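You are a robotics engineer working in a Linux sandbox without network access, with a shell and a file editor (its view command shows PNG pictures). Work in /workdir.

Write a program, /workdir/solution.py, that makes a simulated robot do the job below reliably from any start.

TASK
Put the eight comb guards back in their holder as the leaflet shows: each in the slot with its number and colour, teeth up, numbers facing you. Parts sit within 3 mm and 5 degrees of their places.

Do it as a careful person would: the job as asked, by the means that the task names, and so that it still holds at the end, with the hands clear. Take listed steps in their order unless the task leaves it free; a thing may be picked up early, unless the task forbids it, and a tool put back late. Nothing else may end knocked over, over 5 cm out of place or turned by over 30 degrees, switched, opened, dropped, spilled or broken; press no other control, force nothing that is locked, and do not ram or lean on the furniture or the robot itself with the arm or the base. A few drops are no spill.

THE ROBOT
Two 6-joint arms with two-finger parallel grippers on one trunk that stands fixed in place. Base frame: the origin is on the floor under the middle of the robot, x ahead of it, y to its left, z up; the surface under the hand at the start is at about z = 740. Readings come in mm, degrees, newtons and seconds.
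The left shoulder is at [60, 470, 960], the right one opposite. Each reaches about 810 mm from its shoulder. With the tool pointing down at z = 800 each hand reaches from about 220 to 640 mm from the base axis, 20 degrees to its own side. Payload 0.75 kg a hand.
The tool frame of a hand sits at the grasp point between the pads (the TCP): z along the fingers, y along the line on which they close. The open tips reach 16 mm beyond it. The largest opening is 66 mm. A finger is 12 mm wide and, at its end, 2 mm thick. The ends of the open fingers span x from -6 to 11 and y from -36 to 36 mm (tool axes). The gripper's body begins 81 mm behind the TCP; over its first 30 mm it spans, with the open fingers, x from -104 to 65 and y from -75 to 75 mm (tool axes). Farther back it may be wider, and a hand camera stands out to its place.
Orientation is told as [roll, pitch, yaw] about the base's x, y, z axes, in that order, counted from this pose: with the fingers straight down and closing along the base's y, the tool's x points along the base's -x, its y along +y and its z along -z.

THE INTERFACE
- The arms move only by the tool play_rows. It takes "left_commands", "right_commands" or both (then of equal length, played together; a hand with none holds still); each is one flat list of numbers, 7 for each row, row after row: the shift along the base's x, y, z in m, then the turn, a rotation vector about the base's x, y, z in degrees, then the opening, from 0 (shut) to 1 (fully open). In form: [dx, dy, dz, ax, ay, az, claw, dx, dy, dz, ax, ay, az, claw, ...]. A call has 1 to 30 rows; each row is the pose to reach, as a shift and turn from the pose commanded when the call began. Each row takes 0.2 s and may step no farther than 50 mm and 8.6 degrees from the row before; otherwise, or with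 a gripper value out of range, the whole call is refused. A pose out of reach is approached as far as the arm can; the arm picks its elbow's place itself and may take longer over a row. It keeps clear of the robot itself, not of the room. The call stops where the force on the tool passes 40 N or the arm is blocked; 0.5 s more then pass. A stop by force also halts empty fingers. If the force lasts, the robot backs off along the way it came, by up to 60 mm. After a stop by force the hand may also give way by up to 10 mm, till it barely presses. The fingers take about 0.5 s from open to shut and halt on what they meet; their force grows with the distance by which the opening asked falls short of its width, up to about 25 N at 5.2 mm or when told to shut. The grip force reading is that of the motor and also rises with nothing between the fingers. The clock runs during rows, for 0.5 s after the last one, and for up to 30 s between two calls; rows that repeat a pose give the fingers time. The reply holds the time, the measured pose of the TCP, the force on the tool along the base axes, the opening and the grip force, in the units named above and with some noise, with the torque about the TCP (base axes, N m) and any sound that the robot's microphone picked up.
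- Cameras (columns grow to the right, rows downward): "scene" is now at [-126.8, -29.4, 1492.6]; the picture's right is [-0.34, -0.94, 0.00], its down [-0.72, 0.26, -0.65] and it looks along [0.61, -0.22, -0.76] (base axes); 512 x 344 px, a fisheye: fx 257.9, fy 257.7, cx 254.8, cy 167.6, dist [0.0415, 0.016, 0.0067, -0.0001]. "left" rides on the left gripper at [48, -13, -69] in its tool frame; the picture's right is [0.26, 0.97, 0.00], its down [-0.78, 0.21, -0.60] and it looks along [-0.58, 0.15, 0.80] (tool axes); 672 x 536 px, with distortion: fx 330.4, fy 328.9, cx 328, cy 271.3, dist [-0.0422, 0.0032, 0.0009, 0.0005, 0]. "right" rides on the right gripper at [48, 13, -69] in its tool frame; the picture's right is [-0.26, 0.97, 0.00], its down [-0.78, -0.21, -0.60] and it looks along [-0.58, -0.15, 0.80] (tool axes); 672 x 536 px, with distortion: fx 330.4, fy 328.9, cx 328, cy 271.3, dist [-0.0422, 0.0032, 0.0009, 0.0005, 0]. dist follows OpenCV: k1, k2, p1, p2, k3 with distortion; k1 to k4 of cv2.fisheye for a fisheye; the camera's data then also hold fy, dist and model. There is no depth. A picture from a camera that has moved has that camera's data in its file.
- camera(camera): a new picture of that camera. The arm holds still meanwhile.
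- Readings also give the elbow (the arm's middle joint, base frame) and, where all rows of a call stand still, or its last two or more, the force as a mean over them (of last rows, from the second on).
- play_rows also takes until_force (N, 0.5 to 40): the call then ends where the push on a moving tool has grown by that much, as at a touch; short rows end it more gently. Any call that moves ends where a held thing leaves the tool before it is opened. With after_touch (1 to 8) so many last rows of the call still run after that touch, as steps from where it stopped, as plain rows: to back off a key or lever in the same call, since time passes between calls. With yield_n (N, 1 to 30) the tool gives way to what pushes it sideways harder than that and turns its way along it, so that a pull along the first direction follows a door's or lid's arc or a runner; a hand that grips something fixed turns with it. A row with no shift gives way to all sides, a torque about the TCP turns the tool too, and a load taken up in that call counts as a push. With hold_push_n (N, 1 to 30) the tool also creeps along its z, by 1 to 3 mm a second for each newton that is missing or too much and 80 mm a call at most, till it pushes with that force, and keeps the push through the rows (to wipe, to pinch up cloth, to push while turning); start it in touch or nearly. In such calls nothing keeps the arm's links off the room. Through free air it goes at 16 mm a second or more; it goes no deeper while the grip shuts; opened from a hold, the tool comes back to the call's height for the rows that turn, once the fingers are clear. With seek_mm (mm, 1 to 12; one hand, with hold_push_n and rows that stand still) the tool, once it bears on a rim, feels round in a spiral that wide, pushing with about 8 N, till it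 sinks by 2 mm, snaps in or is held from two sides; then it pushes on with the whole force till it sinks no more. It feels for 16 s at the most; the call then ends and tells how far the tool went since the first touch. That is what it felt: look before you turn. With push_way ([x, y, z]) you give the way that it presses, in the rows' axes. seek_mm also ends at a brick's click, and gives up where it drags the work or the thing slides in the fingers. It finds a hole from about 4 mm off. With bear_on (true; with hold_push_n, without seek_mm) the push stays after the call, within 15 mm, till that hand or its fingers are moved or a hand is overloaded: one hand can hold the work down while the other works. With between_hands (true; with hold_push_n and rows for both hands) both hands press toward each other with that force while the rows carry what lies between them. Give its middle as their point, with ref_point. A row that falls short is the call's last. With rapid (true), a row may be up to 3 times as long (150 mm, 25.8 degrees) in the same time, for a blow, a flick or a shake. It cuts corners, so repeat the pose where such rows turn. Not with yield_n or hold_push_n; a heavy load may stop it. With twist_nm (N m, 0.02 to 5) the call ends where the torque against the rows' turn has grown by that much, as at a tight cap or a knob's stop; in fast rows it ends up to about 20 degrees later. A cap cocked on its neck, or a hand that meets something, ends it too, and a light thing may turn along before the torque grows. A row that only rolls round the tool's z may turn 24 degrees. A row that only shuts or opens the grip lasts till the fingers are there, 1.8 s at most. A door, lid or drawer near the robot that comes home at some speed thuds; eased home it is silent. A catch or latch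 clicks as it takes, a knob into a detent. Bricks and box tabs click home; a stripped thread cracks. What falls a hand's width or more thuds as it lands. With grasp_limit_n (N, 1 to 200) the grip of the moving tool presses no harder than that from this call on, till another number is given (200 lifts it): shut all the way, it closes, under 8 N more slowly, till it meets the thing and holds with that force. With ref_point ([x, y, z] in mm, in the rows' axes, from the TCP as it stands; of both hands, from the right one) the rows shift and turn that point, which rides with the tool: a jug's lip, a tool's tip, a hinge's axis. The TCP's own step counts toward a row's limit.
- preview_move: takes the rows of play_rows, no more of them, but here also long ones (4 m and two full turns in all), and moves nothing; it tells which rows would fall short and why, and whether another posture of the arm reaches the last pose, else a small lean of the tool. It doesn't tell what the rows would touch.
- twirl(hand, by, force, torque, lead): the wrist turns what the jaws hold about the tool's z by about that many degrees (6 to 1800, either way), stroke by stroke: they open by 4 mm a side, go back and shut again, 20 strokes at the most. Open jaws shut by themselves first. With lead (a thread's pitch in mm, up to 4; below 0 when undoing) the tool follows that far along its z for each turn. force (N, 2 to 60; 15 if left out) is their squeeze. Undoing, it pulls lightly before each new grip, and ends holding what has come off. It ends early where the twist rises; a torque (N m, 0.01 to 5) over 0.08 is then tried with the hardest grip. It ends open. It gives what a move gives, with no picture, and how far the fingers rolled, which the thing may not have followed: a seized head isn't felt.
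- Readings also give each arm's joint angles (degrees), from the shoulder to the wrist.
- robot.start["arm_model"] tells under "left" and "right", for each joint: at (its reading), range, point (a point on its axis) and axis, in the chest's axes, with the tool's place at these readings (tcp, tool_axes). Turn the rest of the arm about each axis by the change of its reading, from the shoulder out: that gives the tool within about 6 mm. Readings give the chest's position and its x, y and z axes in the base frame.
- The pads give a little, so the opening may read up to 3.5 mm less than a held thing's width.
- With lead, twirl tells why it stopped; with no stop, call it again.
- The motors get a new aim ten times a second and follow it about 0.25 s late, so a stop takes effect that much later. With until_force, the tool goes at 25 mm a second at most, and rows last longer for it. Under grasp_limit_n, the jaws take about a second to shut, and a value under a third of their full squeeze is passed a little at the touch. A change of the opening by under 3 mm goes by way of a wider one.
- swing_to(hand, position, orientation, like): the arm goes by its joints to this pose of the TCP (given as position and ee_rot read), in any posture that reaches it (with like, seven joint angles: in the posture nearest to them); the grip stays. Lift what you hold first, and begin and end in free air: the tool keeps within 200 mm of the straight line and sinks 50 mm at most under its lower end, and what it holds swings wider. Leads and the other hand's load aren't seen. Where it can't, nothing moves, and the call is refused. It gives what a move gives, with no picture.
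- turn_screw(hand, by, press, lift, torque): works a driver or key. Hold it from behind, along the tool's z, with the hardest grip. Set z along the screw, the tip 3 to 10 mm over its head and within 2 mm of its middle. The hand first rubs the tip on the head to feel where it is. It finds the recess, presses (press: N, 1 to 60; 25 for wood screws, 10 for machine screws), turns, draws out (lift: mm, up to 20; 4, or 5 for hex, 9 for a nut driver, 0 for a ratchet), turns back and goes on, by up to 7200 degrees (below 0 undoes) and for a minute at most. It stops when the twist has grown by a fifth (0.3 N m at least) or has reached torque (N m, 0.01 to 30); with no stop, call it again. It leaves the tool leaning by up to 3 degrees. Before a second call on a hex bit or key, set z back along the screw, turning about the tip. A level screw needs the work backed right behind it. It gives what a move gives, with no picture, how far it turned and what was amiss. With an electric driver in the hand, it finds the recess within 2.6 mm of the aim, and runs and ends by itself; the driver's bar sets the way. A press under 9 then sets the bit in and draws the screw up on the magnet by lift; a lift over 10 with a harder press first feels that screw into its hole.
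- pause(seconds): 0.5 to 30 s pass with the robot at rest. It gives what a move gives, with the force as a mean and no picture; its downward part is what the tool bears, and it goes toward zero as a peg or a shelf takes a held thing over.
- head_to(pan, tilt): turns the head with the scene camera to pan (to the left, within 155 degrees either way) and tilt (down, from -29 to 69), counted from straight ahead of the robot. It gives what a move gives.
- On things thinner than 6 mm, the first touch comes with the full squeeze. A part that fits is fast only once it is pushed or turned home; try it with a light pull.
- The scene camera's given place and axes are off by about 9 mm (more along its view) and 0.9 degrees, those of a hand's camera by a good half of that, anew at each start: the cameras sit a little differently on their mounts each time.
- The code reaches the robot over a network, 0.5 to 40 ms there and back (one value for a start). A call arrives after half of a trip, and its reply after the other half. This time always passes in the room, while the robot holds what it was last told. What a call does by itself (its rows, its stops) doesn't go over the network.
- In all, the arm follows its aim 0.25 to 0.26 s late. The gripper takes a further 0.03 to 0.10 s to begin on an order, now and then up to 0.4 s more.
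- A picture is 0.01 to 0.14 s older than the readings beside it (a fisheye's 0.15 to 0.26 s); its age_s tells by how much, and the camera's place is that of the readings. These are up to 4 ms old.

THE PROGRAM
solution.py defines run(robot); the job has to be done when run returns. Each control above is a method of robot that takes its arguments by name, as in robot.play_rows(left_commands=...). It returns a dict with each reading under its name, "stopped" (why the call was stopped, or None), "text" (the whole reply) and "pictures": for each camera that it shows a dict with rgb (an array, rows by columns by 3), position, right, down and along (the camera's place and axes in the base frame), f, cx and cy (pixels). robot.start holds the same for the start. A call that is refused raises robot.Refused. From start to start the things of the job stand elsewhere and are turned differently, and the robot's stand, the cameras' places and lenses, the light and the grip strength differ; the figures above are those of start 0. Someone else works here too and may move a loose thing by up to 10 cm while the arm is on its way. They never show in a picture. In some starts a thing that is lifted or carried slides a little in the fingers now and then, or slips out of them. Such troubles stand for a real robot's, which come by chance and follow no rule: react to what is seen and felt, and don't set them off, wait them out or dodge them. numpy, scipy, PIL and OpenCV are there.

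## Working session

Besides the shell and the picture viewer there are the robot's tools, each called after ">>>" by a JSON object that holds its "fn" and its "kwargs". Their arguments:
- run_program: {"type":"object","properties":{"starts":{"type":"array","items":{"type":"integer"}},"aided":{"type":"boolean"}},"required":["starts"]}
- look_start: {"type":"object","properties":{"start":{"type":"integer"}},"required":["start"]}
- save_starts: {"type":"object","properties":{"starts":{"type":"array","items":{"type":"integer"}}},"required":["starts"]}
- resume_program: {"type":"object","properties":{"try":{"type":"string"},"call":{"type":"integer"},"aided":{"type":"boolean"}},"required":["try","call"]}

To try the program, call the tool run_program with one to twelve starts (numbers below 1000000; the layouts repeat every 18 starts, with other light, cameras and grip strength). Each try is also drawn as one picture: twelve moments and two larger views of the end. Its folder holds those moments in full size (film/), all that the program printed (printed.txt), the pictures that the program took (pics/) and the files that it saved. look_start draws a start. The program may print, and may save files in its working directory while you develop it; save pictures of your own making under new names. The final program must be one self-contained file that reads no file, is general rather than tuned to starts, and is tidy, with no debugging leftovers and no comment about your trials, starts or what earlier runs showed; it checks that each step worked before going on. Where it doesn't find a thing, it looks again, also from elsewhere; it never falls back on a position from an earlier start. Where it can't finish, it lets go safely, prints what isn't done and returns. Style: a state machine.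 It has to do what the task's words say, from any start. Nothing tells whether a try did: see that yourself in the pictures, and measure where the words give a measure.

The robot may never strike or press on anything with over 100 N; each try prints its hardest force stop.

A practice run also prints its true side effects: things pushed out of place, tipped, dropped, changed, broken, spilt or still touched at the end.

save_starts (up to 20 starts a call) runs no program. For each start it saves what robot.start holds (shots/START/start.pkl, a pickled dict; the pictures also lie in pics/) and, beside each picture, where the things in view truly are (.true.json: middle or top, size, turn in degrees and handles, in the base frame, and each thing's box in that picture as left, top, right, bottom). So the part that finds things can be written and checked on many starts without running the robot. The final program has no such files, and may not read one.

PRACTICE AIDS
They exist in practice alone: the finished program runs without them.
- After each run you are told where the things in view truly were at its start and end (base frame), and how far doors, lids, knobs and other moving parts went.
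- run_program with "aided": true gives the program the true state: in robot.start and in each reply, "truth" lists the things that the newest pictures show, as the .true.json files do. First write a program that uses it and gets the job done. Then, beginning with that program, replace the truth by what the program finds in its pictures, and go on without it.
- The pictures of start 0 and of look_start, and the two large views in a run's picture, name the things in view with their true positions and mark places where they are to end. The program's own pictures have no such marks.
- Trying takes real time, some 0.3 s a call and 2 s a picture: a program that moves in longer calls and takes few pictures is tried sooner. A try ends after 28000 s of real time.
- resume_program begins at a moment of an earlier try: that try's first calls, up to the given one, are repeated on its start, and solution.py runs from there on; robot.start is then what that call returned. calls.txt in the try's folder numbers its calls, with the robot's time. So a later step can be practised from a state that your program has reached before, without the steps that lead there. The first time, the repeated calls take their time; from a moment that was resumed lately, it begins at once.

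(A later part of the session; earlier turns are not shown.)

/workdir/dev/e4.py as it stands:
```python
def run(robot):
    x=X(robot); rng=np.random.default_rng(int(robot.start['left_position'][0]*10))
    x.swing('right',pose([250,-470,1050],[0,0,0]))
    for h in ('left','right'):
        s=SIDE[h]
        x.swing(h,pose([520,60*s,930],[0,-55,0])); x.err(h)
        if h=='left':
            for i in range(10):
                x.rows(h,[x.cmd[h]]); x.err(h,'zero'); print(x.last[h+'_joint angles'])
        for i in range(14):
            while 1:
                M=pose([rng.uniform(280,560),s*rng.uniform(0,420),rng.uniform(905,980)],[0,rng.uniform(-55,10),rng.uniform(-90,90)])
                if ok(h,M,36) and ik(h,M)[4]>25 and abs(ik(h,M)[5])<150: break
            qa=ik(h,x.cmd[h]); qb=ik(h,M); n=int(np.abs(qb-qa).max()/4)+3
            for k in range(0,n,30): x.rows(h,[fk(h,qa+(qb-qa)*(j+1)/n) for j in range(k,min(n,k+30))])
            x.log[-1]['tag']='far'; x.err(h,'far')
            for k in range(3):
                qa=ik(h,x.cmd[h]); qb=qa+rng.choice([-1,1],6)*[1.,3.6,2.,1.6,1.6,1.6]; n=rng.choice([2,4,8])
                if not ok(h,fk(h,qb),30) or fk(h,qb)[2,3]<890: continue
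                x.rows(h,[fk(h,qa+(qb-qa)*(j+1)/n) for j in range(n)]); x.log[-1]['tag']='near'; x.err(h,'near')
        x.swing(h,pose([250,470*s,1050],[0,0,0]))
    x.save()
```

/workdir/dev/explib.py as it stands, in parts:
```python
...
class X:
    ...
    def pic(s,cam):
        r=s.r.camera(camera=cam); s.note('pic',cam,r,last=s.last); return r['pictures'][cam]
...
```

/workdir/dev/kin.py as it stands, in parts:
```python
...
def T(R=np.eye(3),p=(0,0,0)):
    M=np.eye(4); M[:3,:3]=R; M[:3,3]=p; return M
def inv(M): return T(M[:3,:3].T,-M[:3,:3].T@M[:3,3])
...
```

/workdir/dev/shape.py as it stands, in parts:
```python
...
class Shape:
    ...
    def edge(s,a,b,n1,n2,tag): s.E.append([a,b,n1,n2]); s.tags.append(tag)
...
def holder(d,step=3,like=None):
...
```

```bash
mkdir -p /workdir/src; cd /workdir; cat > src/a_geometry.py <<'E'
"""Put the eight comb guards into their holder.

Lengths are in mm and angles in degrees; a pose is a 4 x 4 matrix.
"""
from dataclasses import dataclass, field
from functools import lru_cache

import cv2
import numpy as np
from scipy.optimize import least_squares, linear_sum_assignment
from scipy.spatial import ConvexHull
from scipy.spatial.transform import Rotation

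TABLE = 740.0
SIDES = {"left": 1, "right": -1}
X, Y, Z = np.eye(3)


# ---------------------------------------------------------------- poses

def turn(vector):
    """Rotation matrices from rotation vectors."""
    vector = np.asarray(vector, float)
    matrices = Rotation.from_rotvec(vector.reshape(-1, 3), degrees=True).as_matrix()
    return matrices.reshape(vector.shape[:-1] + (3, 3))


def about(axis, angle):
    return turn(np.multiply.outer(angle, axis))


def turn_of(matrix):
    """Rotation vectors from rotation matrices or poses."""
    vectors = Rotation.from_matrix(matrix[..., :3, :3].reshape(-1, 3, 3)).as_rotvec(degrees=True)
    return vectors.reshape(matrix.shape[:-2] + (3,))


def pose(axes=np.eye(3), place=(0, 0, 0)):
    result = np.zeros(np.broadcast_shapes(np.shape(axes)[:-2], np.shape(place)[:-1]) + (4, 4))
    result[..., :3, :3], result[..., :3, 3], result[..., 3, 3] = axes, place, 1
    return result


def shift(place):
    return pose(place=place)


def inverse(frame):
    return np.linalg.inv(frame)


def carry(frame, points):
    """The points, given in the frame, in the coordinates that the frame is given in."""
    return points @ np.swapaxes(frame[..., :3, :3], -1, -2) + frame[..., None, :3, 3]


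def nudge(step):
    """A small pose from a rotation vector and a shift."""
    return pose(turn(step[..., :3]), step[..., 3:])


def gap(start, end):
    """The rotation vector and shift from start to end, in the axes of start."""
    between = inverse(start) @ end
    return np.concatenate([turn_of(between), between[..., :3, 3]], -1)


def on_table(x, y, yaw):
    return pose(about(Z, yaw), np.stack(np.broadcast_arrays(x, y, TABLE), -1))


def length(vectors):
    return np.linalg.norm(vectors, axis=-1)


def unit(vectors):
    return vectors / (length(vectors)[..., None] + 1e-12)


def angle_between(first, second):
    return np.degrees(np.arccos(np.clip((unit(first) * unit(second)).sum(-1), -1, 1)))


def straight(start, end, step=10.0, degrees=3.0):
    """Poses along the straight way from start (left out) to end."""
    rotation = turn_of(end[:3, :3] @ start[:3, :3].T)
    way = end[:3, 3] - start[:3, 3]
    count = int(max(length(way) / step, length(rotation) / degrees)) + 1
    parts = np.arange(1, count + 1)[:, None] / count
    return pose(turn(parts * rotation) @ start[:3, :3], start[:3, 3] + parts * way)


# ---------------------------------------------------------------- kinematics

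ELBOW, FOREARM, HAND = np.array([59.55, 0, 300]), 300.0, 199.7
DOWN = np.diag([-1.0, 1.0, -1.0])
LOWEST = np.array([-100, -60, 30, -168, 14, -168])
HIGHEST = np.array([140, 67, 170, 168, 122, 168])


def shoulder(side):
    return np.array([60.0, 470.0 * side, 960.0])


def chain(side, joints):
    """Points on the six joint axes, the axes, and the pose of the tool."""
    q = np.moveaxis(np.asarray(joints, float), -1, 0)
    base = about(Z, -side * q[0])
    upper = base @ about(Y, q[1])
    fore = upper @ about(Y, q[2])
    rolled = fore @ about(Z, -side * q[3])
    hand = rolled @ about(Y, q[4])
    elbow = shoulder(side) + upper @ ELBOW
    wrist = elbow + FOREARM * fore[..., 2]
    start = np.broadcast_to(shoulder(side), elbow.shape)
    points = np.stack([start, start, elbow, wrist, wrist, wrist], -2)
    axes = np.stack([-side * base[..., 2], base[..., 1], base[..., 1],
                     -side * fore[..., 2], rolled[..., 1], -side * hand[..., 2]], -2)
    return points, axes, pose(hand @ about(Z, -side * q[5]), wrist + HAND * hand[..., 2])


def tool_at(side, joints):
    return chain(side, joints)[2]


def joints_for(side, tool):
    """Joint angles for poses of the tool; the elbow is straight for those out of reach."""
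    wrist = tool[..., :3, 3] - HAND * tool[..., :3, 2] - shoulder(side)
    upper, offset = length(ELBOW), np.arctan2(ELBOW[0], ELBOW[2])
    bend = np.arccos(np.clip((length(wrist) ** 2 - upper ** 2 - FOREARM ** 2) / (2 * upper * FOREARM), -1, 1))
    heading = np.arctan2(wrist[..., 1], wrist[..., 0])
    lean = (np.arctan2(length(wrist[..., :2]), wrist[..., 2])
            - np.arctan2(FOREARM * np.sin(bend), upper + FOREARM * np.cos(bend)))
    fore = about(Z, np.degrees(heading)) @ about(Y, np.degrees(lean + bend))
    rest = np.swapaxes(fore, -1, -2) @ tool[..., :3, :3]
    return np.degrees(np.stack([-side * heading, lean - offset, bend + offset,
                                -side * np.arctan2(rest[..., 1, 2], rest[..., 0, 2]),
                                np.arccos(np.clip(rest[..., 2, 2], -1, 1)),
                                -side * np.arctan2(rest[..., 2, 1], -rest[..., 2, 0])], -1))


def leeway(joints):
    """How far the joints are from the ends of their working ranges."""
    return np.minimum(joints - LOWEST, HIGHEST - joints).min(-1)


def levers(side, joints):
    """Lever arms of gravity (m) about each joint, for weights at the elbow, the wrist and the hand."""
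    points, axes, tool = chain(side, joints)
    weights = points[..., 2, :], points[..., 3, :], points[..., 3, :] + 100 * tool[..., :3, 2]
    return [(np.cross(weight[..., None, :] - points, -Z) * axes).sum(-1) / 1000 for weight in weights]

E
cat > src/b_shapes.py <<'E'

# ---------------------------------------------------------------- shapes
# Guards and holder have x toward the back, y to the left and z up, from the middle of the underside.

NAMES = ["yellow", "teal", "pink", "green", "orange", "blue", "red", "white"]
LEAFLET_ORDER = [4, 5, 6, 7, 0, 1, 2, 3]
FOOT = np.array([7.0, 22.0, 29.0])
RIM = 12.0


class Solid:
    """A convex body."""

    def __init__(self, corners):
        self.corners = np.array(corners, float)
        self.planes = np.unique(ConvexHull(self.corners).equations.round(4), axis=0)

    def distance(self, points):
        """How far the points are outside at least; below zero inside."""
        return (points @ self.planes[:, :3].T + self.planes[:, 3]).max(-1)

    def hides(self, eye, points, grow):
        room = grow - self.planes[:, 3] - self.planes[:, :3] @ eye
        rate = (points - eye) @ self.planes[:, :3].T
        part = room / np.where(np.abs(rate) < 1e-9, 1e-9, rate)
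        return np.where(rate < 0, part, 0).max(1, initial=0) < np.where(rate >= 0, part, 1).min(1, initial=1)


def block(xs, ys, zs):
    return Solid([(x, y, z) for x in xs for y in ys for z in zs])


class Shape:
    """Convex bodies, and points along their edges with the edge's direction and its two faces."""

    def __init__(self, spacing):
        self.spacing = spacing
        self.solids = []
        self.edges = np.zeros((0, 4, 3))
        self.weights = np.zeros(0)

    def add_edge(self, start, end, normal, other_normal, weight=1.0):
        count = max(1, int(length(end - start) / self.spacing))
        rows = [[point, unit(end - start), normal, other_normal] for point in np.linspace(start, end, count + 2)[1:-1]]
        self.edges = np.concatenate([self.edges, rows])
        self.weights = np.r_[self.weights, np.full(count, weight)]

    def add_prism(self, outline, right, left, weight=1.0, buried=()):
        """A body with this outline in x and z; the sides listed as buried show no edges."""
        outline = np.insert(np.array(outline, float), 1, 0, axis=1)
        following = np.roll(outline, -1, 0)
        normals = unit(np.cross(following - outline, Y))
        normals *= np.sign(((outline - outline.mean(0)) * normals).sum(1))[:, None]
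        self.solids.append(Solid(np.r_[outline + right * Y, outline + left * Y]))
        for i, (start, end) in enumerate(zip(outline, following)):
            if i not in buried:
                self.add_edge(start + right * Y, end + right * Y, normals[i], -Y, weight)
                self.add_edge(start + left * Y, end + left * Y, normals[i], Y, weight)
                if (i - 1) % len(outline) not in buried:
                    self.add_edge(start + right * Y, start + left * Y, normals[i], normals[i - 1], weight)

    def add_box(self, xs, ys, zs, weight=1.0):
        self.add_prism([(xs[0], zs[0]), (xs[1], zs[0]), (xs[1], zs[1]), (xs[0], zs[1])], *ys, weight)

    def add_rectangle(self, middle, half, weight=1.0):
        corners = middle + np.array([(-1, -1, 0), (1, -1, 0), (1, 1, 0), (-1, 1, 0)]) * (*half, 0)
        for start, end in zip(corners, np.roll(corners, -1, 0)):
            self.add_edge(start, end, Z, Z, weight)

    def seen_from(self, eye):
        """The indices of the edge points that the shape itself doesn't hide."""
        seen = np.flatnonzero(((self.edges[:, 2:] * (eye - self.edges[:, :1])).sum(2) > 0).any(1))
        for solid in self.solids:
            seen = seen[~solid.hides(eye, self.edges[seen, 0], -0.08)]
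        return seen


def height_of(number):
    return 52.0 + 2 * number


@lru_cache(None)
def guard_shape(number):
    top, back = height_of(number), 0.5 + 3.175 * number
    shape = Shape(2.0)
    shape.add_box((-FOOT[0], FOOT[0]), (-FOOT[1], FOOT[1]), (1.3, FOOT[2]), 2.0)
    tooth = [(-5.8, FOOT[2]), (-5.8, top - 6), (back - 2, top), (back, top - 4.2),
             (min(2.2 + 3.2 * number, 6.8), FOOT[2])]
    for y in np.linspace(-21.63, 19.38, 8):
        shape.add_prism(tooth, y, y + 2.25, buried=[4])
    return shape


@lru_cache(None)
def guard_hull(number):
    return Solid(np.concatenate([solid.corners for solid in guard_shape(number).solids]))


def slot(number):
    """Where this guard stands in the holder."""
    x, z = (-28.2, 14.0) if number < 4 else (36.2, 35.0)
    return shift((x, 90 - 60 * (number % 4), z))


@lru_cache(None)
def holder_shape():
    shape = Shape(3.0)
    shape.add_box((-64, 0), (-124.5, 124.5), (0, 14))
    shape.add_box((0, 64.5), (-124.5, 124.5), (0, 35))
    for number in range(8):
        x, y, z = slot(number)[:3, 3]
        shape.add_rectangle(np.array([x - 22.05, y - 10.4, z + 0.1]), (6.3, 10.4), 2.0)
        shape.add_box((x - 9.7, x + 9.7), (y - 25.5, y + 25.5), (z, z + RIM))
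        shape.add_rectangle(np.array([x, y, z + RIM]), (7.8, 23.6))
    return shape


def finger_edges(opening):
    """The finger edges that a hand's camera sees against the background, from end to end."""
    ends = np.array([[(9, 0, 16.66), (0, -0.17, 16.33)],
                     [(-2.85, 0.2, 13), (-16.57, 4.06, -25)],
                     [(9.13, 4.05, 12), (15.63, 17.91, -20)]]) + opening / 2 * Y
    return np.stack([ends, ends * (1, -1, 1)])


def nominal_mount(side):
    """A hand camera's pose in the tool frame, as built."""
    axes = [[0.256 * side, -0.7757, -0.5769], [0.9667, 0.2054 * side, 0.1528 * side], [0, -0.5968, 0.8024]]
    return pose(Rotation.from_matrix(axes).as_matrix(), (48, -12.7 * side, -68.5))

E
cat > src/c_vision.py <<'E'

# ---------------------------------------------------------------- pictures

def sample(image, pixels):
    """The image at any array of pixel positions."""
    flat = np.asarray(pixels, np.float32).reshape(-1, 2)
    rows = np.resize(flat, (len(flat) // 1024 + 1, 1024, 2)) if len(flat) else np.zeros((1, 1, 2), np.float32)
    values = cv2.remap(image, rows, None, cv2.INTER_LINEAR, borderMode=cv2.BORDER_REPLICATE)
    return values.reshape(-1, *image.shape[2:])[:len(flat)].reshape(np.shape(pixels)[:-1] + image.shape[2:])


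def fill(mask, pixels, value=1):
    """Fill the convex outline of these pixel positions."""
    outline = cv2.convexHull(np.round(np.clip(pixels, -3000, 3000) * 8).astype(np.int32))
    cv2.fillConvexPoly(mask, outline, value, cv2.LINE_8, 3)


class Picture:
    """A picture in linear light, with its lens and the best known pose of its camera."""

    def __init__(self, data, camera=None):
        self.light = cv2.GaussianBlur((np.asarray(data["rgb"], np.float32) / 255) ** 2.2, (0, 0), 0.5)
        self.size = np.array(self.light.shape[1::-1])
        self.focal = np.array([data["f"], data["fy"]])
        self.centre = np.array([data["cx"], data["cy"]])
        self.distortion = np.array(data["dist"], float)
        self.fisheye = data["model"] == "fisheye"
        axes = Rotation.from_matrix(np.c_[data["right"], data["down"], data["along"]]).as_matrix()
        self.camera = pose(axes, data["position"]) if camera is None else camera
        self.clear = np.ones(self.light.shape[:2], np.float32)

    def project(self, points):
        """Pixel positions of points in the room."""
        local = (points - self.camera[:3, 3]) @ self.camera[:3, :3]
        flat = local[..., :2] / np.maximum(local[..., 2:], 1e-3)
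        square, k = (flat ** 2).sum(-1, keepdims=True), self.distortion
        if self.fisheye:
            radius = np.sqrt(square) + 1e-9
            angle = np.arctan(radius)
            flat = flat / radius * angle * np.polyval([*k[::-1], 1], angle ** 2)
        else:
            square = np.minimum(square, 4)
            skew = 2 * flat * (np.clip(flat, -2, 2) @ k[[3, 2]])[..., None] + square * k[[3, 2]]
            flat = flat * np.polyval([k[4], k[1], k[0], 1], square) + skew
        return flat * self.focal + self.centre

    def place_of(self, pixels, height):
        """The points at this height that the pixels show."""
        matrix = np.vstack([np.c_[np.diag(self.focal), self.centre], Z])
        undo = cv2.fisheye.undistortPoints if self.fisheye else cv2.undistortPoints
        flat = undo(np.asarray(pixels, float).reshape(-1, 1, 2), matrix, self.distortion).reshape(-1, 2)
        rays = np.c_[flat, np.ones(len(flat))] @ self.camera[:3, :3].T
        return self.camera[:3, 3] + rays * (height - self.camera[2, 3]) / np.minimum(rays[:, 2:], -1e-3)

    def shows(self, pixels, border=2):
        inside = ((pixels > border) & (pixels < self.size - 1 - border)).all(-1)
        return inside & (sample(self.clear, pixels) > 0.9)

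    def blank_fingers(self, tool, opening):
        for tip, rear, outer in finger_edges(opening):
            along = np.linspace(-0.12, 1.9, 30)[:, None]
            points = np.r_[tip, rear[0] + along * (rear[1] - rear[0]), outer[0] + along * (outer[1] - outer[0])]
            fill(self.clear, self.project(carry(tool, points)), 0)
        self.clear = cv2.erode(self.clear, np.ones((5, 5), np.uint8))

    def normals(self, points, directions):
        """Pixel positions of edge points, and the directions across the edges."""
        pixels = self.project(points)
        along = unit(self.project(points + 0.05 * directions) - pixels)
        return pixels, along[:, ::-1] * (-1, 1)

    def find_edges(self, pixels, across, reach):
        """For each pixel, the offset to the likeliest edge within reach, and that edge's contrast."""
        steps = np.arange(-reach - 2.5, reach + 2.51, 0.5)
        lines = pixels[:, None] + steps[:, None] * across[:, None]
        aside = across[:, None, ::-1] * (1.5, -1.5)
        profile = sum(sample(self.light, lines + k * aside) for k in (-1, 0, 1)) / 3
        slope = length(profile[:, 3:] - profile[:, :-3])
        level = (profile[:, :-7] + profile[:, 7:]).mean(2) / 2
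        steps = steps[2:-5] + 0.75
        before, here, after = slope[:, 1:-3], slope[:, 2:-2], slope[:, 3:-1]
        contrast = 116 * here / (level + 0.004) ** 0.55 * ((here >= before) & (here > after))
        best = np.arange(len(pixels)), (contrast * np.exp(-0.5 * (steps / (0.6 * reach)) ** 2)).argmax(1)
        fine = 0.25 * (before - after)[best] / np.minimum((before - 2 * here + after)[best], -1e-9)
        offsets = steps[best[1]] + np.clip(fine, -0.5, 0.5)
        return offsets, contrast[best] * self.shows(pixels + offsets[:, None] * across)


# ---------------------------------------------------------------- fitting shapes

@dataclass
class Fit:
    """A shape's pose, what the picture tells about it, and how many of its edge points were seen and met."""
    pose: np.ndarray
    information: np.ndarray
    seen: float
    met: float

    @property
    def share(self):
        return self.met / max(self.seen, 1e-6)


def visible_edges(picture, shape, place, blockers):
    """Edge points, their directions (both in the shape's frame) and weights; blockers are (solid, pose)."""
    eye = picture.camera[:3, 3]
    seen = shape.seen_from(carry(inverse(place), eye[None])[0])
    points = carry(place, shape.edges[seen, 0])
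    keep = picture.shows(picture.project(points))
    for solid, frame in blockers:
        local = carry(inverse(frame), np.r_[[eye], points])
        keep &= ~solid.hides(local[0], local[1:], 0.8)
    return shape.edges[seen[keep], 0], shape.edges[seen[keep], 1], shape.weights[seen[keep]]


def fit_shape(picture, shape, place, reaches, doubt, blockers=()):
    """Pull the shape onto the picture's edges; doubt is how many degrees and mm the given place may be off."""
    prior, first = np.diag(1 / np.repeat(doubt, 3) ** 2.0), place
    for reach in reaches:
        points, directions, weights = visible_edges(picture, shape, place, blockers)
        if len(points) < 12:
            return Fit(first, np.zeros((6, 6)), 0, 0)
        pixels, across = picture.normals(carry(place, points), directions @ place[:3, :3].T)
        offsets, contrast = picture.find_edges(pixels, across, reach)
        found = pixels + offsets[:, None] * across
        trust = weights * np.clip((contrast - 3) / 15, 0, 1)
        for _ in range(3):
            room = carry(place, points)
            pixels = picture.project(room)
            misses = ((found - pixels) * across).sum(1)
            slopes = ((picture.project(room + 0.01 * place.T[:3, None, :3]) - pixels) * across).sum(2).T * 100
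            slopes = np.c_[np.radians(np.cross(points, slopes)), slopes]
            pull = trust / (1 + (misses / (0.2 * reach)) ** 2) / (0.5 * reach) ** 2
            information = slopes.T @ (slopes * pull[:, None])
            step = np.linalg.solve(information + prior, slopes.T @ (pull * misses) - prior @ gap(first, place))
            place = place @ nudge(step)
    return Fit(place, information, weights.sum(), (trust * np.exp(-0.5 * (misses / 0.5) ** 2)).sum())


def calibrate_mount(side, shots):
    """A hand camera's true pose in the tool frame, from (picture, opening) pairs that show the fingers."""
    doubt = np.array([0.6, 0.6, 0.6, 5, 5, 7])
    parts = [np.linspace(0.1, 0.9, 8), np.linspace(0, 1, 25), np.linspace(0, 1, 25)] * 2
    models = []
    for _, opening in shots:
        lines = finger_edges(opening).reshape(6, 2, 3)
        models.append((np.concatenate([a + np.outer(part, b - a) for (a, b), part in zip(lines, parts)]),
                       np.concatenate([np.tile(unit(b - a), (len(part), 1)) for (a, b), part in zip(lines, parts)])))

    def mount(step):
        for picture, _ in shots:
            picture.camera = inverse(nudge(step) @ inverse(nominal_mount(side)))
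        return shots[0][0].camera

    def misses(step):
        mount(step)
        return np.concatenate([((found - picture.project(points)) * across).sum(1) for picture, points, found, across, _ in edges])

    step = np.zeros(6)
    for reach in (40, 25, 15, 8, 4, 2):
        mount(step)
        edges = []
        for (picture, _), (points, directions) in zip(shots, models):
            pixels, across = picture.normals(points, directions)
            offsets, contrast = picture.find_edges(pixels, across, reach)
            edges.append((picture, points, pixels + offsets[:, None] * across, across, np.clip((contrast - 8) / 20, 0, 1)))
        trust = np.concatenate([edge[4] for edge in edges])
        step = least_squares(lambda x: np.r_[misses(x) * trust, x / doubt * reach / 2], step,
                             loss="cauchy", f_scale=reach / 4).x
    return mount(step), np.mean((np.abs(misses(step)) < 0.7) & (trust > 0))

E
cat > dev/lib.py <<'E'
import glob as _g, pickle, json, sys, time, os
for _f in sorted(_g.glob('/workdir/src/*.py')): exec(compile(open(_f).read(),_f,'exec'))
np.set_printoptions(precision=2,suppress=True,linewidth=170)
def gam(a,g=.75): return (255*(np.clip(a,0,255)/255.)**g).astype(np.uint8)
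def oldpics(run):
    out=[]
    for l in pickle.load(open(run+'/log.pkl','rb')):
        if l['kind']=='pic':
            p=l['r']['pictures'][l['hand']]; p['hand']=l['hand']; p['truth']=l['r'].get('truth'); p['last']=l['last']; out.append(p)
    return out
def readpose(r,h): return pose(Rotation.from_euler('xyz',r[h+'_ee_rot'],degrees=True).as_matrix()@DOWN,r[h+'_position'])
def image(pic,g=.75): return gam(255*pic.light**(1/2.2),g)
def draw(im,pic,shape,place,col=(0,255,0),sc=1,org=(0,0),blockers=(),rad=10):
    pts,_,_=visible_edges(pic,shape,place,blockers); uv=(pic.project(carry(place,pts))-org+.5)*sc-.5
    for u in uv: cv2.circle(im,(int(u[0]*16),int(u[1]*16)),rad,col,-1,cv2.LINE_AA,4)
def sheet(ims,cols,name='tmp/t0.png'):
    h=max(i.shape[0] for i in ims); w=max(i.shape[1] for i in ims)
    S=np.zeros((h*((len(ims)-1)//cols+1),w*cols,3),np.uint8)
    for k,i in enumerate(ims): S[k//cols*h:k//cols*h+i.shape[0],k%cols*w:k%cols*w+i.shape[1]]=i
    cv2.imwrite('/workdir/'+name,S[...,::-1])
def crop(pic,c,half,size,g=.75):
    org=np.round(np.array(c)-half).astype(int); sc=size/(2*half)
    M=np.array([[sc,0,(.5-org[0])*sc-.5],[0,sc,(.5-org[1])*sc-.5]])
    return cv2.warpAffine(image(pic,g),M,(size,size),flags=cv2.INTER_CUBIC),sc,org
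E
cat > tmp/a.py <<'E'
import sys; sys.path.insert(0,'dev')
from lib import *
q=np.array([[30,10,80,20,50,-40.],[50,30,60,-60,40,90]])
print(joints_for(-1,tool_at(-1,q)), tool_at(1,q[0]))
ims=[]
for st in (0,1,2,3,8,16):
    P=oldpics(f'runs/006_start{st}')
    for h,s in SIDES.items():
        t=time.time(); sh=[(Picture(p),p['last'][h+'_width']) for p in P if p['hand']==h]
        m,q=calibrate_mount(s,sh[:3:2]); print(st,h,gap(nominal_mount(s),m),round(q,2),round(time.time()-t,2),gap(m,calibrate_mount(s,sh[1::2])[0]))
        if st==2:
          for p,w in sh[::2]:
            p.camera=m; p.blank_fingers(np.eye(4),w); im=image(p); im[p.clear<.5,2]=120; ims.append(cv2.resize(im,None,fx=.6,fy=.6))
sheet(ims,2)
p=P[0]; print(p['position'],p['right'],p['last']['left_position'],p['last']['left_ee_rot'],p['last']['left_joint angles'])
E
export OMP_NUM_THREADS=1 OPENBLAS_NUM_THREADS=1; python3 tmp/a.py
```

```text
[[ 30.  10.  80.  20.  50. -40.]
 [ 50.  30.  60. -60.  40.  90.]] [[  -0.29    0.86    0.43  500.72]
 [   0.67    0.5    -0.55  155.14]
 [  -0.68    0.13   -0.72 1101.35]
 [   0.      0.      0.      1.  ]]
0 left [ 0.3   0.07  0.04  0.31 -0.2   3.63] 1.0 0.12 [ 0.02 -0.02 -0.    0.05  0.06 -0.12]
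0 right [-0.22  0.04 -0.47  2.22  2.67  8.4 ] 1.0 0.13 [ 0.01  0.01  0.   -0.02  0.04 -0.09]
1 left [ 0.14 -0.04 -0.32 -0.88 -2.49  1.66] 1.0 0.11 [ 0.05 -0.01  0.    0.03  0.08 -0.11]
1 right [ 0.25  0.4   0.02 -0.69 -4.96 -3.48] 1.0 0.11 [ 0.04  0.03  0.   -0.06  0.07 -0.15]
2 left [0.38 0.52 0.14 1.8  1.37 2.06] 1.0 0.11 [ 0.02 -0.01 -0.    0.02  0.06 -0.2 ]
2 right [ 0.02 -0.1   0.08 -1.77 -0.37 -2.12] 0.96 0.09 [ 0.03 -0.03  0.01  0.05  0.06 -0.18]
3 left [-0.06 -0.19 -0.25  5.39  1.31  5.55] 0.99 0.1 [ 0.01  0.01 -0.01  0.    0.05 -0.18]
3 right [ -0.38  -0.1   -0.3   -1.57  -1.74 -12.58] 1.0 0.11 [ 0.05  0.06  0.   -0.12  0.12 -0.21]
8 left [-0.36  0.08  0.1  -1.73  3.87 -5.51] 1.0 0.1 [ 0.03  0.07 -0.   -0.11 -0.02  0.18]
8 right [-0.12  0.04 -0.16  3.93 -0.07 -7.42] 1.0 0.09 [ 0.01 -0.07  0.04  0.12 -0.05  0.19]
16 left [ 0.23  0.22 -0.19 -4.1   1.    6.09] 1.0 0.1 [ 0.04  0.05  0.   -0.08  0.07 -0.16]
16 right [0.28 0.04 0.06 2.7  1.17 0.21] 0.99 0.09 [ 0.02 -0.04  0.01  0.07  0.05 -0.18]
[316.3 285.1 999.6] [-0.22  0.97  0.13] [329.2, 299.6, 918.1] [1.1, 26.6, 0.3] [25.8, 14.4, 0.0, 103.1, 10.4, 87.1, 23.0]
```

View /workdir/tmp/t0.png

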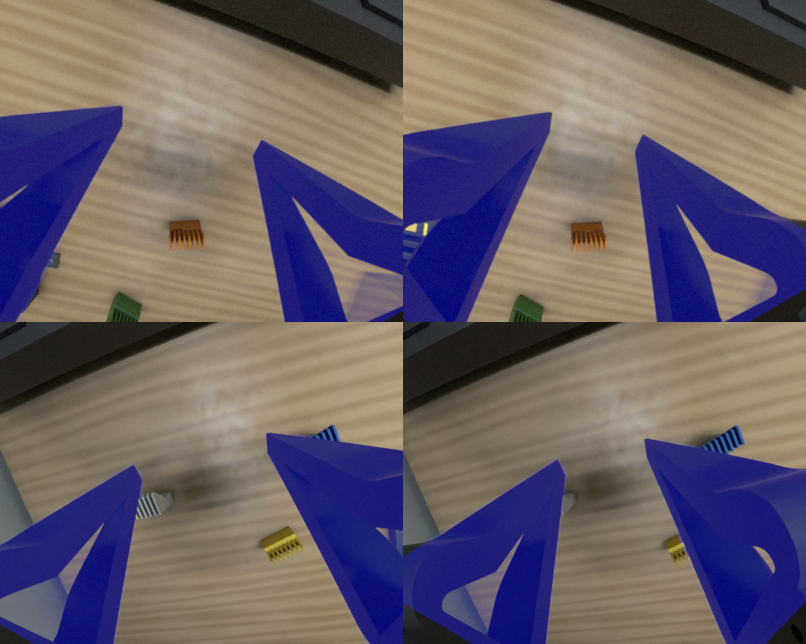

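```bash
cd /workdir; python3 - <<'E'
s=open('src/c_vision.py').read()
s=s.replace("along = np.linspace(-0.12, 1.9, 30)[:, None]","along = np.linspace(-0.12, 2.3, 30)[:, None]")
s=s.replace('''    def find_edges(self''','''    @cached_property
    def grain(self):
        """The direction of the edge at each pixel as a doubled angle, fading out where there is none."""
        shade = 255 * cv2.GaussianBlur(self.light + 0.004, (0, 0), 0.7) ** 0.45
        dx, dy = (cv2.Sobel(shade, -1, *order, scale=1 / 8) for order in ((1, 0), (0, 1)))
        field = np.stack([(dx * dx - dy * dy).sum(2), 2 * (dx * dy).sum(2)], -1)
        return field * (self.clear / ((dx * dx + dy * dy).sum(2) + 40))[..., None]

    def find_edges(self''')
s=s.replace('''def fit_shape(''','''def slide_shape(picture, shape, place, reach, blockers=(), colour=None):
    """Slide the shape over the picture by up to reach pixels; gives the best score and its pose.

    colour is a map that is positive where the picture has the shape's colour and negative elsewhere.
    """
    points, directions, weights = visible_edges(picture, shape, place, blockers, everywhere=True)
    pixels, across = picture.normals(carry(place, points), directions @ place[:3, :3].T)
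    inside = (np.abs(pixels - picture.size / 2) < picture.size / 2 + reach).all(1)
    if inside.sum() < 12:
        return -np.inf, place
    pixels, across, weights = pixels[inside], across[inside], weights[inside]
    corner = np.floor(pixels.min(0)).astype(int) - 3
    width, height = np.ceil(pixels.max(0)).astype(int) + 4 - corner
    stencil = np.zeros((height, width, 3), np.float32)
    columns, rows = np.round(pixels - corner).astype(int).T
    doubled = np.c_[across[:, 0] ** 2 - across[:, 1] ** 2, 2 * across.prod(1), np.zeros(len(across))]
    np.add.at(stencil, (rows, columns), doubled * (weights / weights.sum())[:, None])
    if colour is None:
        colour = np.zeros_like(picture.clear)
    else:
        outline = np.zeros((height, width), np.float32)
        for solid in shape.solids:
            fill(outline, picture.project(carry(place, solid.corners)) - corner)
        stencil[..., 2] = outline / max(outline.sum(), 1)
    cut, size = np.c_[np.eye(2), reach - corner], (int(width + 2 * reach), int(height + 2 * reach))
    window = np.dstack([cv2.warpAffine(layer, cut, size) for layer in (picture.grain, colour)])
    _, score, _, best = cv2.minMaxLoc(cv2.matchTemplate(window, stencil, cv2.TM_CCORR))
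    old, new = picture.rays(pixels.mean(0) + [(0, 0), np.subtract(best, reach)])
    eye = picture.camera[:3, 3]
    return score, shift(eye) @ pose(about(unit(np.cross(old, new)), angle_between(old, new))) @ shift(-eye) @ place


def fit_shape(''')
s=s.replace("def visible_edges(picture, shape, place, blockers):","def visible_edges(picture, shape, place, blockers, everywhere=False):")
s=s.replace("    keep = picture.shows(picture.project(points))\n","    keep = (points - eye) @ picture.camera[:3, 2] > 0.45 * length(points - eye)\n    keep &= everywhere | picture.shows(picture.project(points))\n")
s=s.replace('''    def place_of(self, pixels, height):
        """The points at this height that the pixels show."""
''','''    def rays(self, pixels):
''')
s=s.replace('''        rays = np.c_[flat, np.ones(len(flat))] @ self.camera[:3, :3].T
''','''        return unit(np.c_[flat, np.ones(len(flat))]) @ self.camera[:3, :3].T

    def place_of(self, pixels, height):
        """The points at this height that the pixels show."""
        rays = self.rays(pixels)
''')
open('src/c_vision.py','w').write(s)
s=open('src/a_geometry.py').read()
s=s.replace("from functools import lru_cache","from functools import cached_property, lru_cache")
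open('src/a_geometry.py','w').write(s)
E
cat >> dev/lib.py <<'E'
def truth_guards(truth):
    out={}
    for t in truth or []:
        nm=t['name'].split()[0]
        if nm in NAMES: out[NAMES.index(nm)]=t
    return out
E
python3 - <<'E'
import sys; sys.path.insert(0,'/workdir/dev')
from lib import *
P=oldpics('/workdir/runs/005_start0'); print(P[28]['truth'][:2]); print(P[24]['truth'])
print(open('/workdir/shots/1/pics/000_scene.true.json').read()[-900:])
E
```

```text
[{'name': 'yellow comb guard', 'centre': [574.0, -305.0, 766.0], 'size': [44.0, 14.0, 52.0], 'yaw': -16.0, 'tilt': 0, 'foot_top_z': [740.0, 792.0]}, {'name': 'teal comb guard', 'centre': [456.0, 78.0, 767.0], 'size': [44.0, 14.0, 54.0], 'yaw': 6.0, 'tilt': 0, 'foot_top_z': [740.0, 794.0]}]
[{'name': 'yellow comb guard', 'centre': [574.0, -305.0, 766.0], 'size': [44.0, 14.0, 52.0], 'yaw': -16.0, 'tilt': 0, 'foot_top_z': [740.0, 792.0]}, {'name': 'teal comb guard', 'centre': [456.0, 78.0, 767.0], 'size': [44.0, 14.0, 54.0], 'yaw': 6.0, 'tilt': 0, 'foot_top_z': [740.0, 794.0]}, {'name': 'pink comb guard', 'centre': [314.0, -321.0, 768.0], 'size': [44.0, 14.0, 56.0], 'yaw': -149.0, 'tilt': 0, 'foot_top_z': [740.0, 796.0]}, {'name': 'green comb guard', 'centre': [582.0, 391.0, 769.0], 'size': [44.0, 17.0, 58.0], 'yaw': 17.0, 'tilt': 0, 'foot_top_z': [740.0, 798.0]}, {'name': 'orange comb guard', 'centre': [620.0, 301.0, 770.0], 'size': [44.0, 20.0, 60.0], 'yaw': -90.0, 'tilt': 0, 'foot_top_z': [740.0, 800.0]}, {'name': 'blue comb guard', 'centre': [488.0, -177.0, 771.0], 'size': [44.0, 23.0, 62.0], 'yaw': -101.0, 'tilt': 0, 'foot_top_z': [740.0, 802.0]}, {'name': 'red comb guard', 'centre': [425.0, 411.0, 747.0], 'size': [44.0, 26.0, 64.0], 'yaw': 71.0, 'tilt': 78, 'foot_top_z': [728.0, 767.0]}, {'name': 'white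 comb guard', 'centre': [385.0, 53.0, 773.0], 'size': [44.0, 30.0, 66.0], 'yaw': -36.0, 'tilt': 0, 'foot_top_z': [740.0, 806.0]}, {'name': 'clear heater lid', 'centre': [550.0, 835.0, 794.0], 'size': [277.0, 167.0, 109.0], 'yaw': -87.0, 'tilt': 0, 'foot_top_z': [740.0, 849.0]}]
x": [251, 201, 260, 216]}, {"name": "green comb guard", "centre": [628.0, 267.0, 769.0], "size": [44.0, 17.0, 58.0], "yaw": -56.0, "tilt": 0, "foot_top_z": [740.0, 798.0], "box": [99, 226, 115, 245]}, {"name": "orange comb guard", "centre": [727.0, 286.0, 770.0], "size": [44.0, 20.0, 60.0], "yaw": -123.0, "tilt": 0, "foot_top_z": [740.0, 800.0], "box": [95, 213, 109, 227]}, {"name": "blue comb guard", "centre": [417.0, 154.0, 771.0], "size": [44.0, 23.0, 62.0], "yaw": -75.0, "tilt": 0, "foot_top_z": [740.0, 802.0], "box": [129, 261, 149, 283]}, {"name": "red comb guard", "centre": [293.0, 114.0, 772.0], "size": [44.0, 26.0, 64.0], "yaw": -154.0, "tilt": 0, "foot_top_z": [740.0, 804.0], "box": [147, 289, 164, 312]}, {"name": "white comb guard", "centre": [509.0, -188.0, 773.0], "size": [44.0, 30.0, 66.0], "yaw": 88.0, "tilt": 0, "foot_top_z": [740.0, 806.0], "box": [216, 216, 229, 232]}]}
```

```bash
cd /workdir; df -h . | tail -1; du -sh runs; ls runs/006_start0 runs/006_start0/pics; cat runs/006_start0/calls.txt | cut -c1-150 | head -12; python3 - <<'E'
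import sys; sys.path.insert(0,'/workdir/dev')
from lib import *
P=oldpics('/workdir/runs/006_start0'); f=sorted(_g.glob('/workdir/runs/006_start0/pics/*left.png')) if 0 else None
import glob
for f in sorted(glob.glob('/workdir/runs/006_start0/pics/*left.*'))[:3]:
    a=cv2.imread(f)
    if a is not None: print(f,os.path.getsize(f),[np.abs(a[...,::-1].astype(int)-p['rgb']).max() for p in P if p['hand']=='left'])
E
```

```text
/dev/vda        252G  1.7G   80G   3% /
280M	runs
runs/006_start0:
calls.txt
film
film.png
log.pkl
pics
printed.txt
solution.py

runs/006_start0/pics:
000_left.json
000_left.png
000_right.json
000_right.png
000_scene.json
000_scene.png
004_left.json
004_left.png
007_right.json
007_right.png
009_left.json
009_left.png
011_right.json
011_right.png
013_left.json
013_left.png
016_right.json
016_right.png
018_left.json
018_left.png
020_right.json
020_right.png
025_scene.json
025_scene.png
1 1.3 s swing_to
2 2.7 s swing_to
3 4.0 s play_rows
4 4.0 s camera
5 5.3 s play_rows
6 5.3 s camera
7 6.8 s play_rows
8 6.8 s camera
9 8.4 s play_rows
10 8.4 s camera
11 9.7 s play_rows
12 9.7 s camera
/workdir/runs/006_start0/pics/000_left.png 457421 [np.int64(204), np.int64(250), np.int64(250), np.int64(237)]
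```

```bash
cd /workdir; cat > tmp/a.py <<'E'
import sys; sys.path.insert(0,'dev')
from lib import *
ims=[]
for st in (0,1,2,3,8,16):
    p=[p for p in oldpics(f'runs/006_start{st}') if p['hand']=='scene'][0]; pic=Picture(p); im=cv2.resize(image(pic),None,fx=1.5,fy=1.5,interpolation=cv2.INTER_CUBIC)
    for t in json.load(open(f'shots/{st}/pics/000_scene.true.json'))['things'] if 0 else p['truth']:
        if 'leaflet' in t['name']:
            print(st,t); F=on_table(*t['centre'][:2],t['yaw']+90)
            for a,b in (((-96,-210,0),(-96,210,0)),((-96,-210,0),(40,-210,265)),((-96,210,0),(40,210,265)),((40,-210,265),(40,210,265))):
                for u in pic.project(carry(F,np.linspace(a,b,30))): cv2.circle(im,tuple(int(v*1.5) for v in u),1,(0,255,0),-1)
    ims.append(im[40:440,60:700])
sheet(ims,2)
E
python3 tmp/a.py
```

```text
(no output)
```

View /workdir/tmp/t0.png

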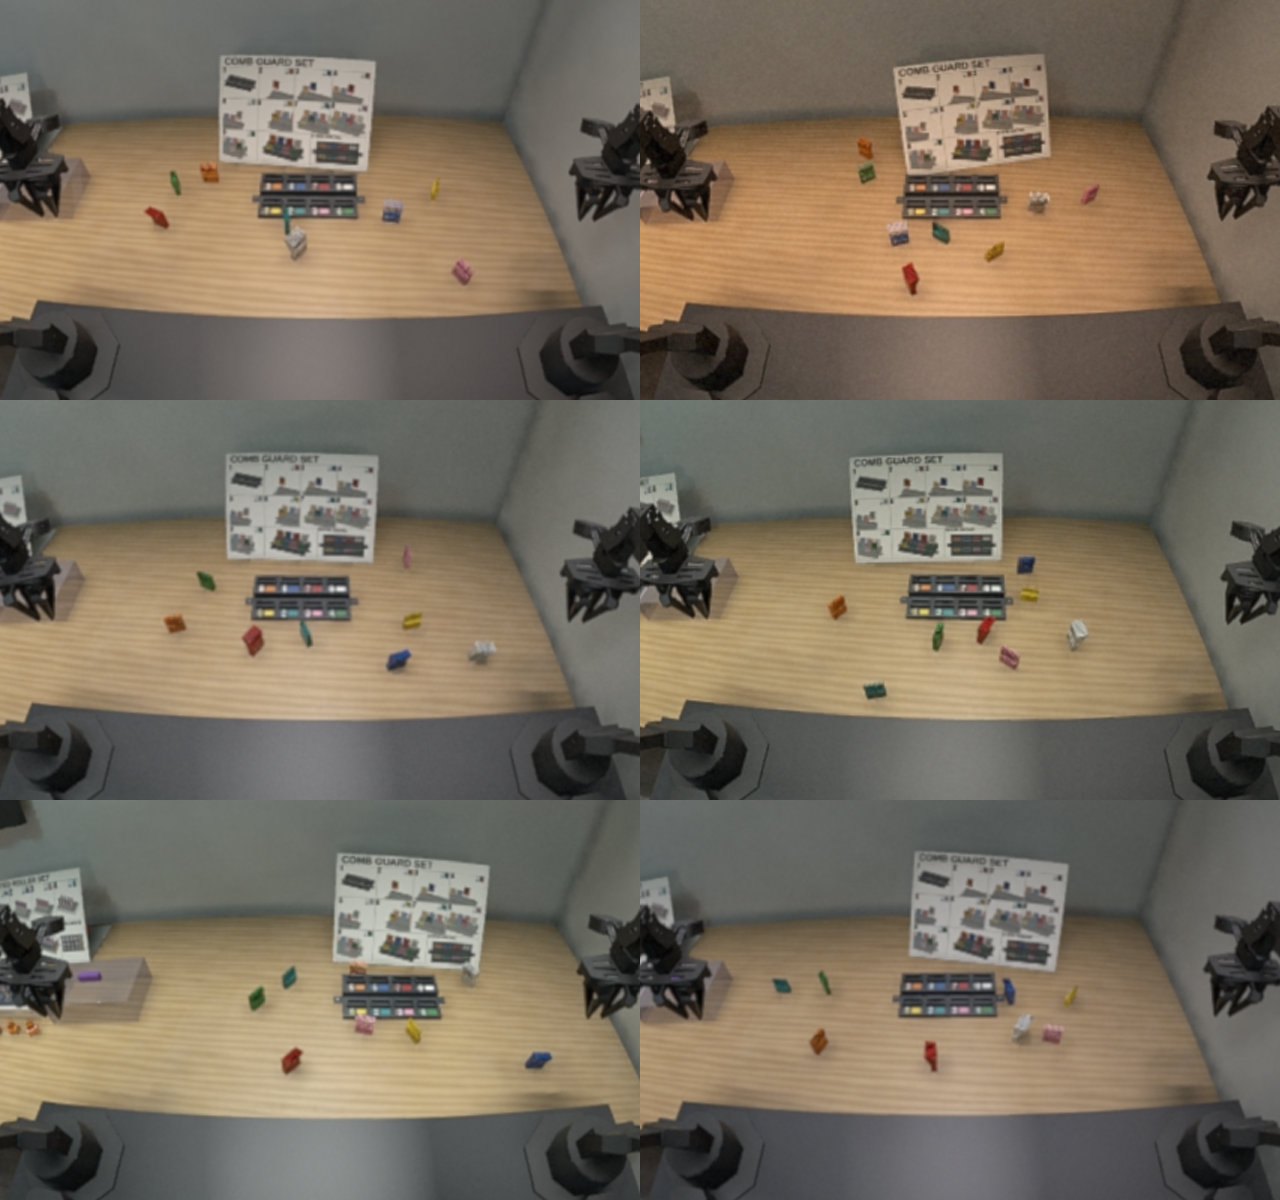

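```bash
cd /workdir; python3 - <<'E'
s=open('src/c_vision.py').read()
s=s.replace('''        stencil[..., 2] = outline / max(outline.sum(), 1)
''','''        ring = cv2.dilate(outline, np.ones((2 * band + 1, 2 * band + 1), np.uint8)) - outline
        stencil[..., 2] = outline / max(outline.sum(), 1) - 0.7 * ring / max(ring.sum(), 1)
''')
s=s.replace('''    corner = np.floor(pixels.min(0)).astype(int) - 3
    width, height = np.ceil(pixels.max(0)).astype(int) + 4 - corner
''','''    band = 2 + int(np.ptp(pixels, axis=0).mean() / 16)
    corner = np.floor(pixels.min(0)).astype(int) - band - 1
    width, height = np.ceil(pixels.max(0)).astype(int) + band + 2 - corner
''')
s=s.replace("colour is a map that is positive where the picture has the shape's colour and negative elsewhere.","colour is a map that is one where the picture has the shape's colour and zero elsewhere.")
open('src/c_vision.py','w').write(s)
s=open('src/b_shapes.py').read()
s=s.replace('''def finger_edges(''','''@lru_cache(None)
def leaflet_shape():
    """The leaflet's face, from the middle of its lower edge."""
    shape = Shape(8.0)
    shape.add_prism([(0, 0), (LEAFLET[0], LEAFLET[2]), (LEAFLET[0], 0)], -LEAFLET[1], LEAFLET[1], buried=[1, 2])
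    for z in (0, 1):
        shape.add_edge(LEAFLET * (z, -1, z), LEAFLET * (z, 1, z), unit(Z - X), unit(Z - X))
    return shape


def finger_edges(''')
s=s.replace("RIM = 12.0\n","RIM = 12.0\nLEAFLET = np.array([135.0, 210.0, 265.0])\n")
open('src/b_shapes.py','w').write(s)
E
cat > src/d_finding.py <<'E'

# ---------------------------------------------------------------- finding things

def table_colour(picture):
    """The usual colour of the table top in this picture."""
    grid = np.stack(np.meshgrid(np.arange(220, 660, 15), np.arange(-520, 520, 15), [TABLE]), -1).reshape(-1, 3)
    ahead = angle_between(grid - picture.camera[:3, 3], picture.camera[:3, 2]) < 60
    pixels = picture.project(grid[ahead])
    colours = sample(picture.light, pixels[picture.shows(pixels)])
    warm = colours[colours[:, 0] > 1.5 * colours[:, 2]]
    return np.median(warm, 0) if len(warm) > 10 else None


def lay_flat(picture, place, height):
    """The pose on the table that looks most like this one, judged at this height over its underside."""
    x, y, _ = picture.place_of(picture.project(carry(place, height * Z[None])), TABLE + height)[0]
    return on_table(x, y, np.degrees(np.arctan2(place[1, 0], place[0, 0])))


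def find_fixture(picture, shape, colour, height):
    """The pose of the holder or the leaflet in the scene picture, and the score of the match."""
    tries = [slide_shape(picture, shape, on_table(x, y, 0), 22, colour=colour)
             for x in range(400, 800, 110) for y in range(-330, 331, 110)]
    for yaws in (np.arange(-30, 31, 5), np.arange(-3, 4)):
        score, place = max(tries, key=lambda found: found[0])
        place = lay_flat(picture, place, height)
        tries = [slide_shape(picture, shape, place @ pose(about(Z, yaw)), 6, colour=colour) for yaw in yaws]
    score, place = max(tries, key=lambda found: found[0])
    return lay_flat(picture, place, height), score


def find_fixtures(picture):
    relative = picture.light / table_colour(picture)
    dark = np.clip(2 - 5 * relative[..., 0], 0, 1)
    paper = np.clip(2.5 * (relative[..., 2] - 1.3), 0, 1) * np.clip(5 * relative[..., 0] - 2, 0, 1)
    return find_fixture(picture, holder_shape(), dark, 25), find_fixture(picture, leaflet_shape(), paper, 0)

E
cat > tmp/a.py <<'E'
import sys; sys.path.insert(0,'dev')
from lib import *
ims=[]
for st in (0,1,2,3,8,16):
    p=[p for p in oldpics(f'runs/006_start{st}') if p['hand']=='scene'][0]; pic=Picture(p); im=cv2.resize(image(pic),None,fx=2,fy=2,interpolation=cv2.INTER_CUBIC)
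    t=time.time(); (H,s1),(L,s2)=find_fixtures(pic)
    tr=[t for f in _g.glob(f'shots/{st}/pics/*.true.json') for t in json.load(open(f)) if 'leaflet' in t['name'] and 'comb' in t['name']] if 0 else None
    import glob
    tr=[t for f in glob.glob(f'shots/{st}/pics/*.true.json') for t in (lambda d:d['things'] if isinstance(d,dict) else d)(json.load(open(f))) if 'leaflet' in t['name'] and 'comb' in t['name']]
    print(st,H[:2,3],turn_of(H)[2],round(s1,2),L[:2,3],turn_of(L)[2],round(s2,2),round(time.time()-t,1),[(on_table(*t['centre'][:2],t['yaw']+90)@shift((-96,0,0)))[:2,3] for t in tr[:1]],[t['yaw']+90 for t in tr[:1]])
    draw(im,pic,leaflet_shape(),L,sc=2); draw(im,pic,holder_shape(),H,sc=2,rad=3)
    ims.append(im[50:350,280:720])
sheet(ims,3)
E
export OMP_NUM_THREADS=1 OPENBLAS_NUM_THREADS=1; python3 tmp/a.py
```

```text
0 [550.67  35.86] -0.006197436680110237 1.32 [685.68  83.94] -5.573153036087928 1.35 0.7 [] []
1 [548.78  30.65] 1.298677627750526 1.28 [685.18 -50.18] 10.81200319092375 1.48 0.6 [] []
2 [545.42  54.88] 0.7208363136458004 1.27 [717.07  68.32] -3.0957575482903215 1.4 0.7 [] []
3 [545.48  19.16] -1.281708289226503 1.3 [704.8  103.79] 1.2895219047827846 1.36 0.7 [array([696.06, 116.65])] [2.0]
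8 [ 550.93 -174.4 ] -0.8568938688522649 1.3 [ 705.92 -241.77] -4.33240914116061 1.27 0.7 [array([ 679.23, -232.3 ])] [-4.0]
16 [548.84  38.38] 0.6276885663995531 1.24 [698.33 -52.38] -9.232834360892786 1.47 0.7 [] []
```

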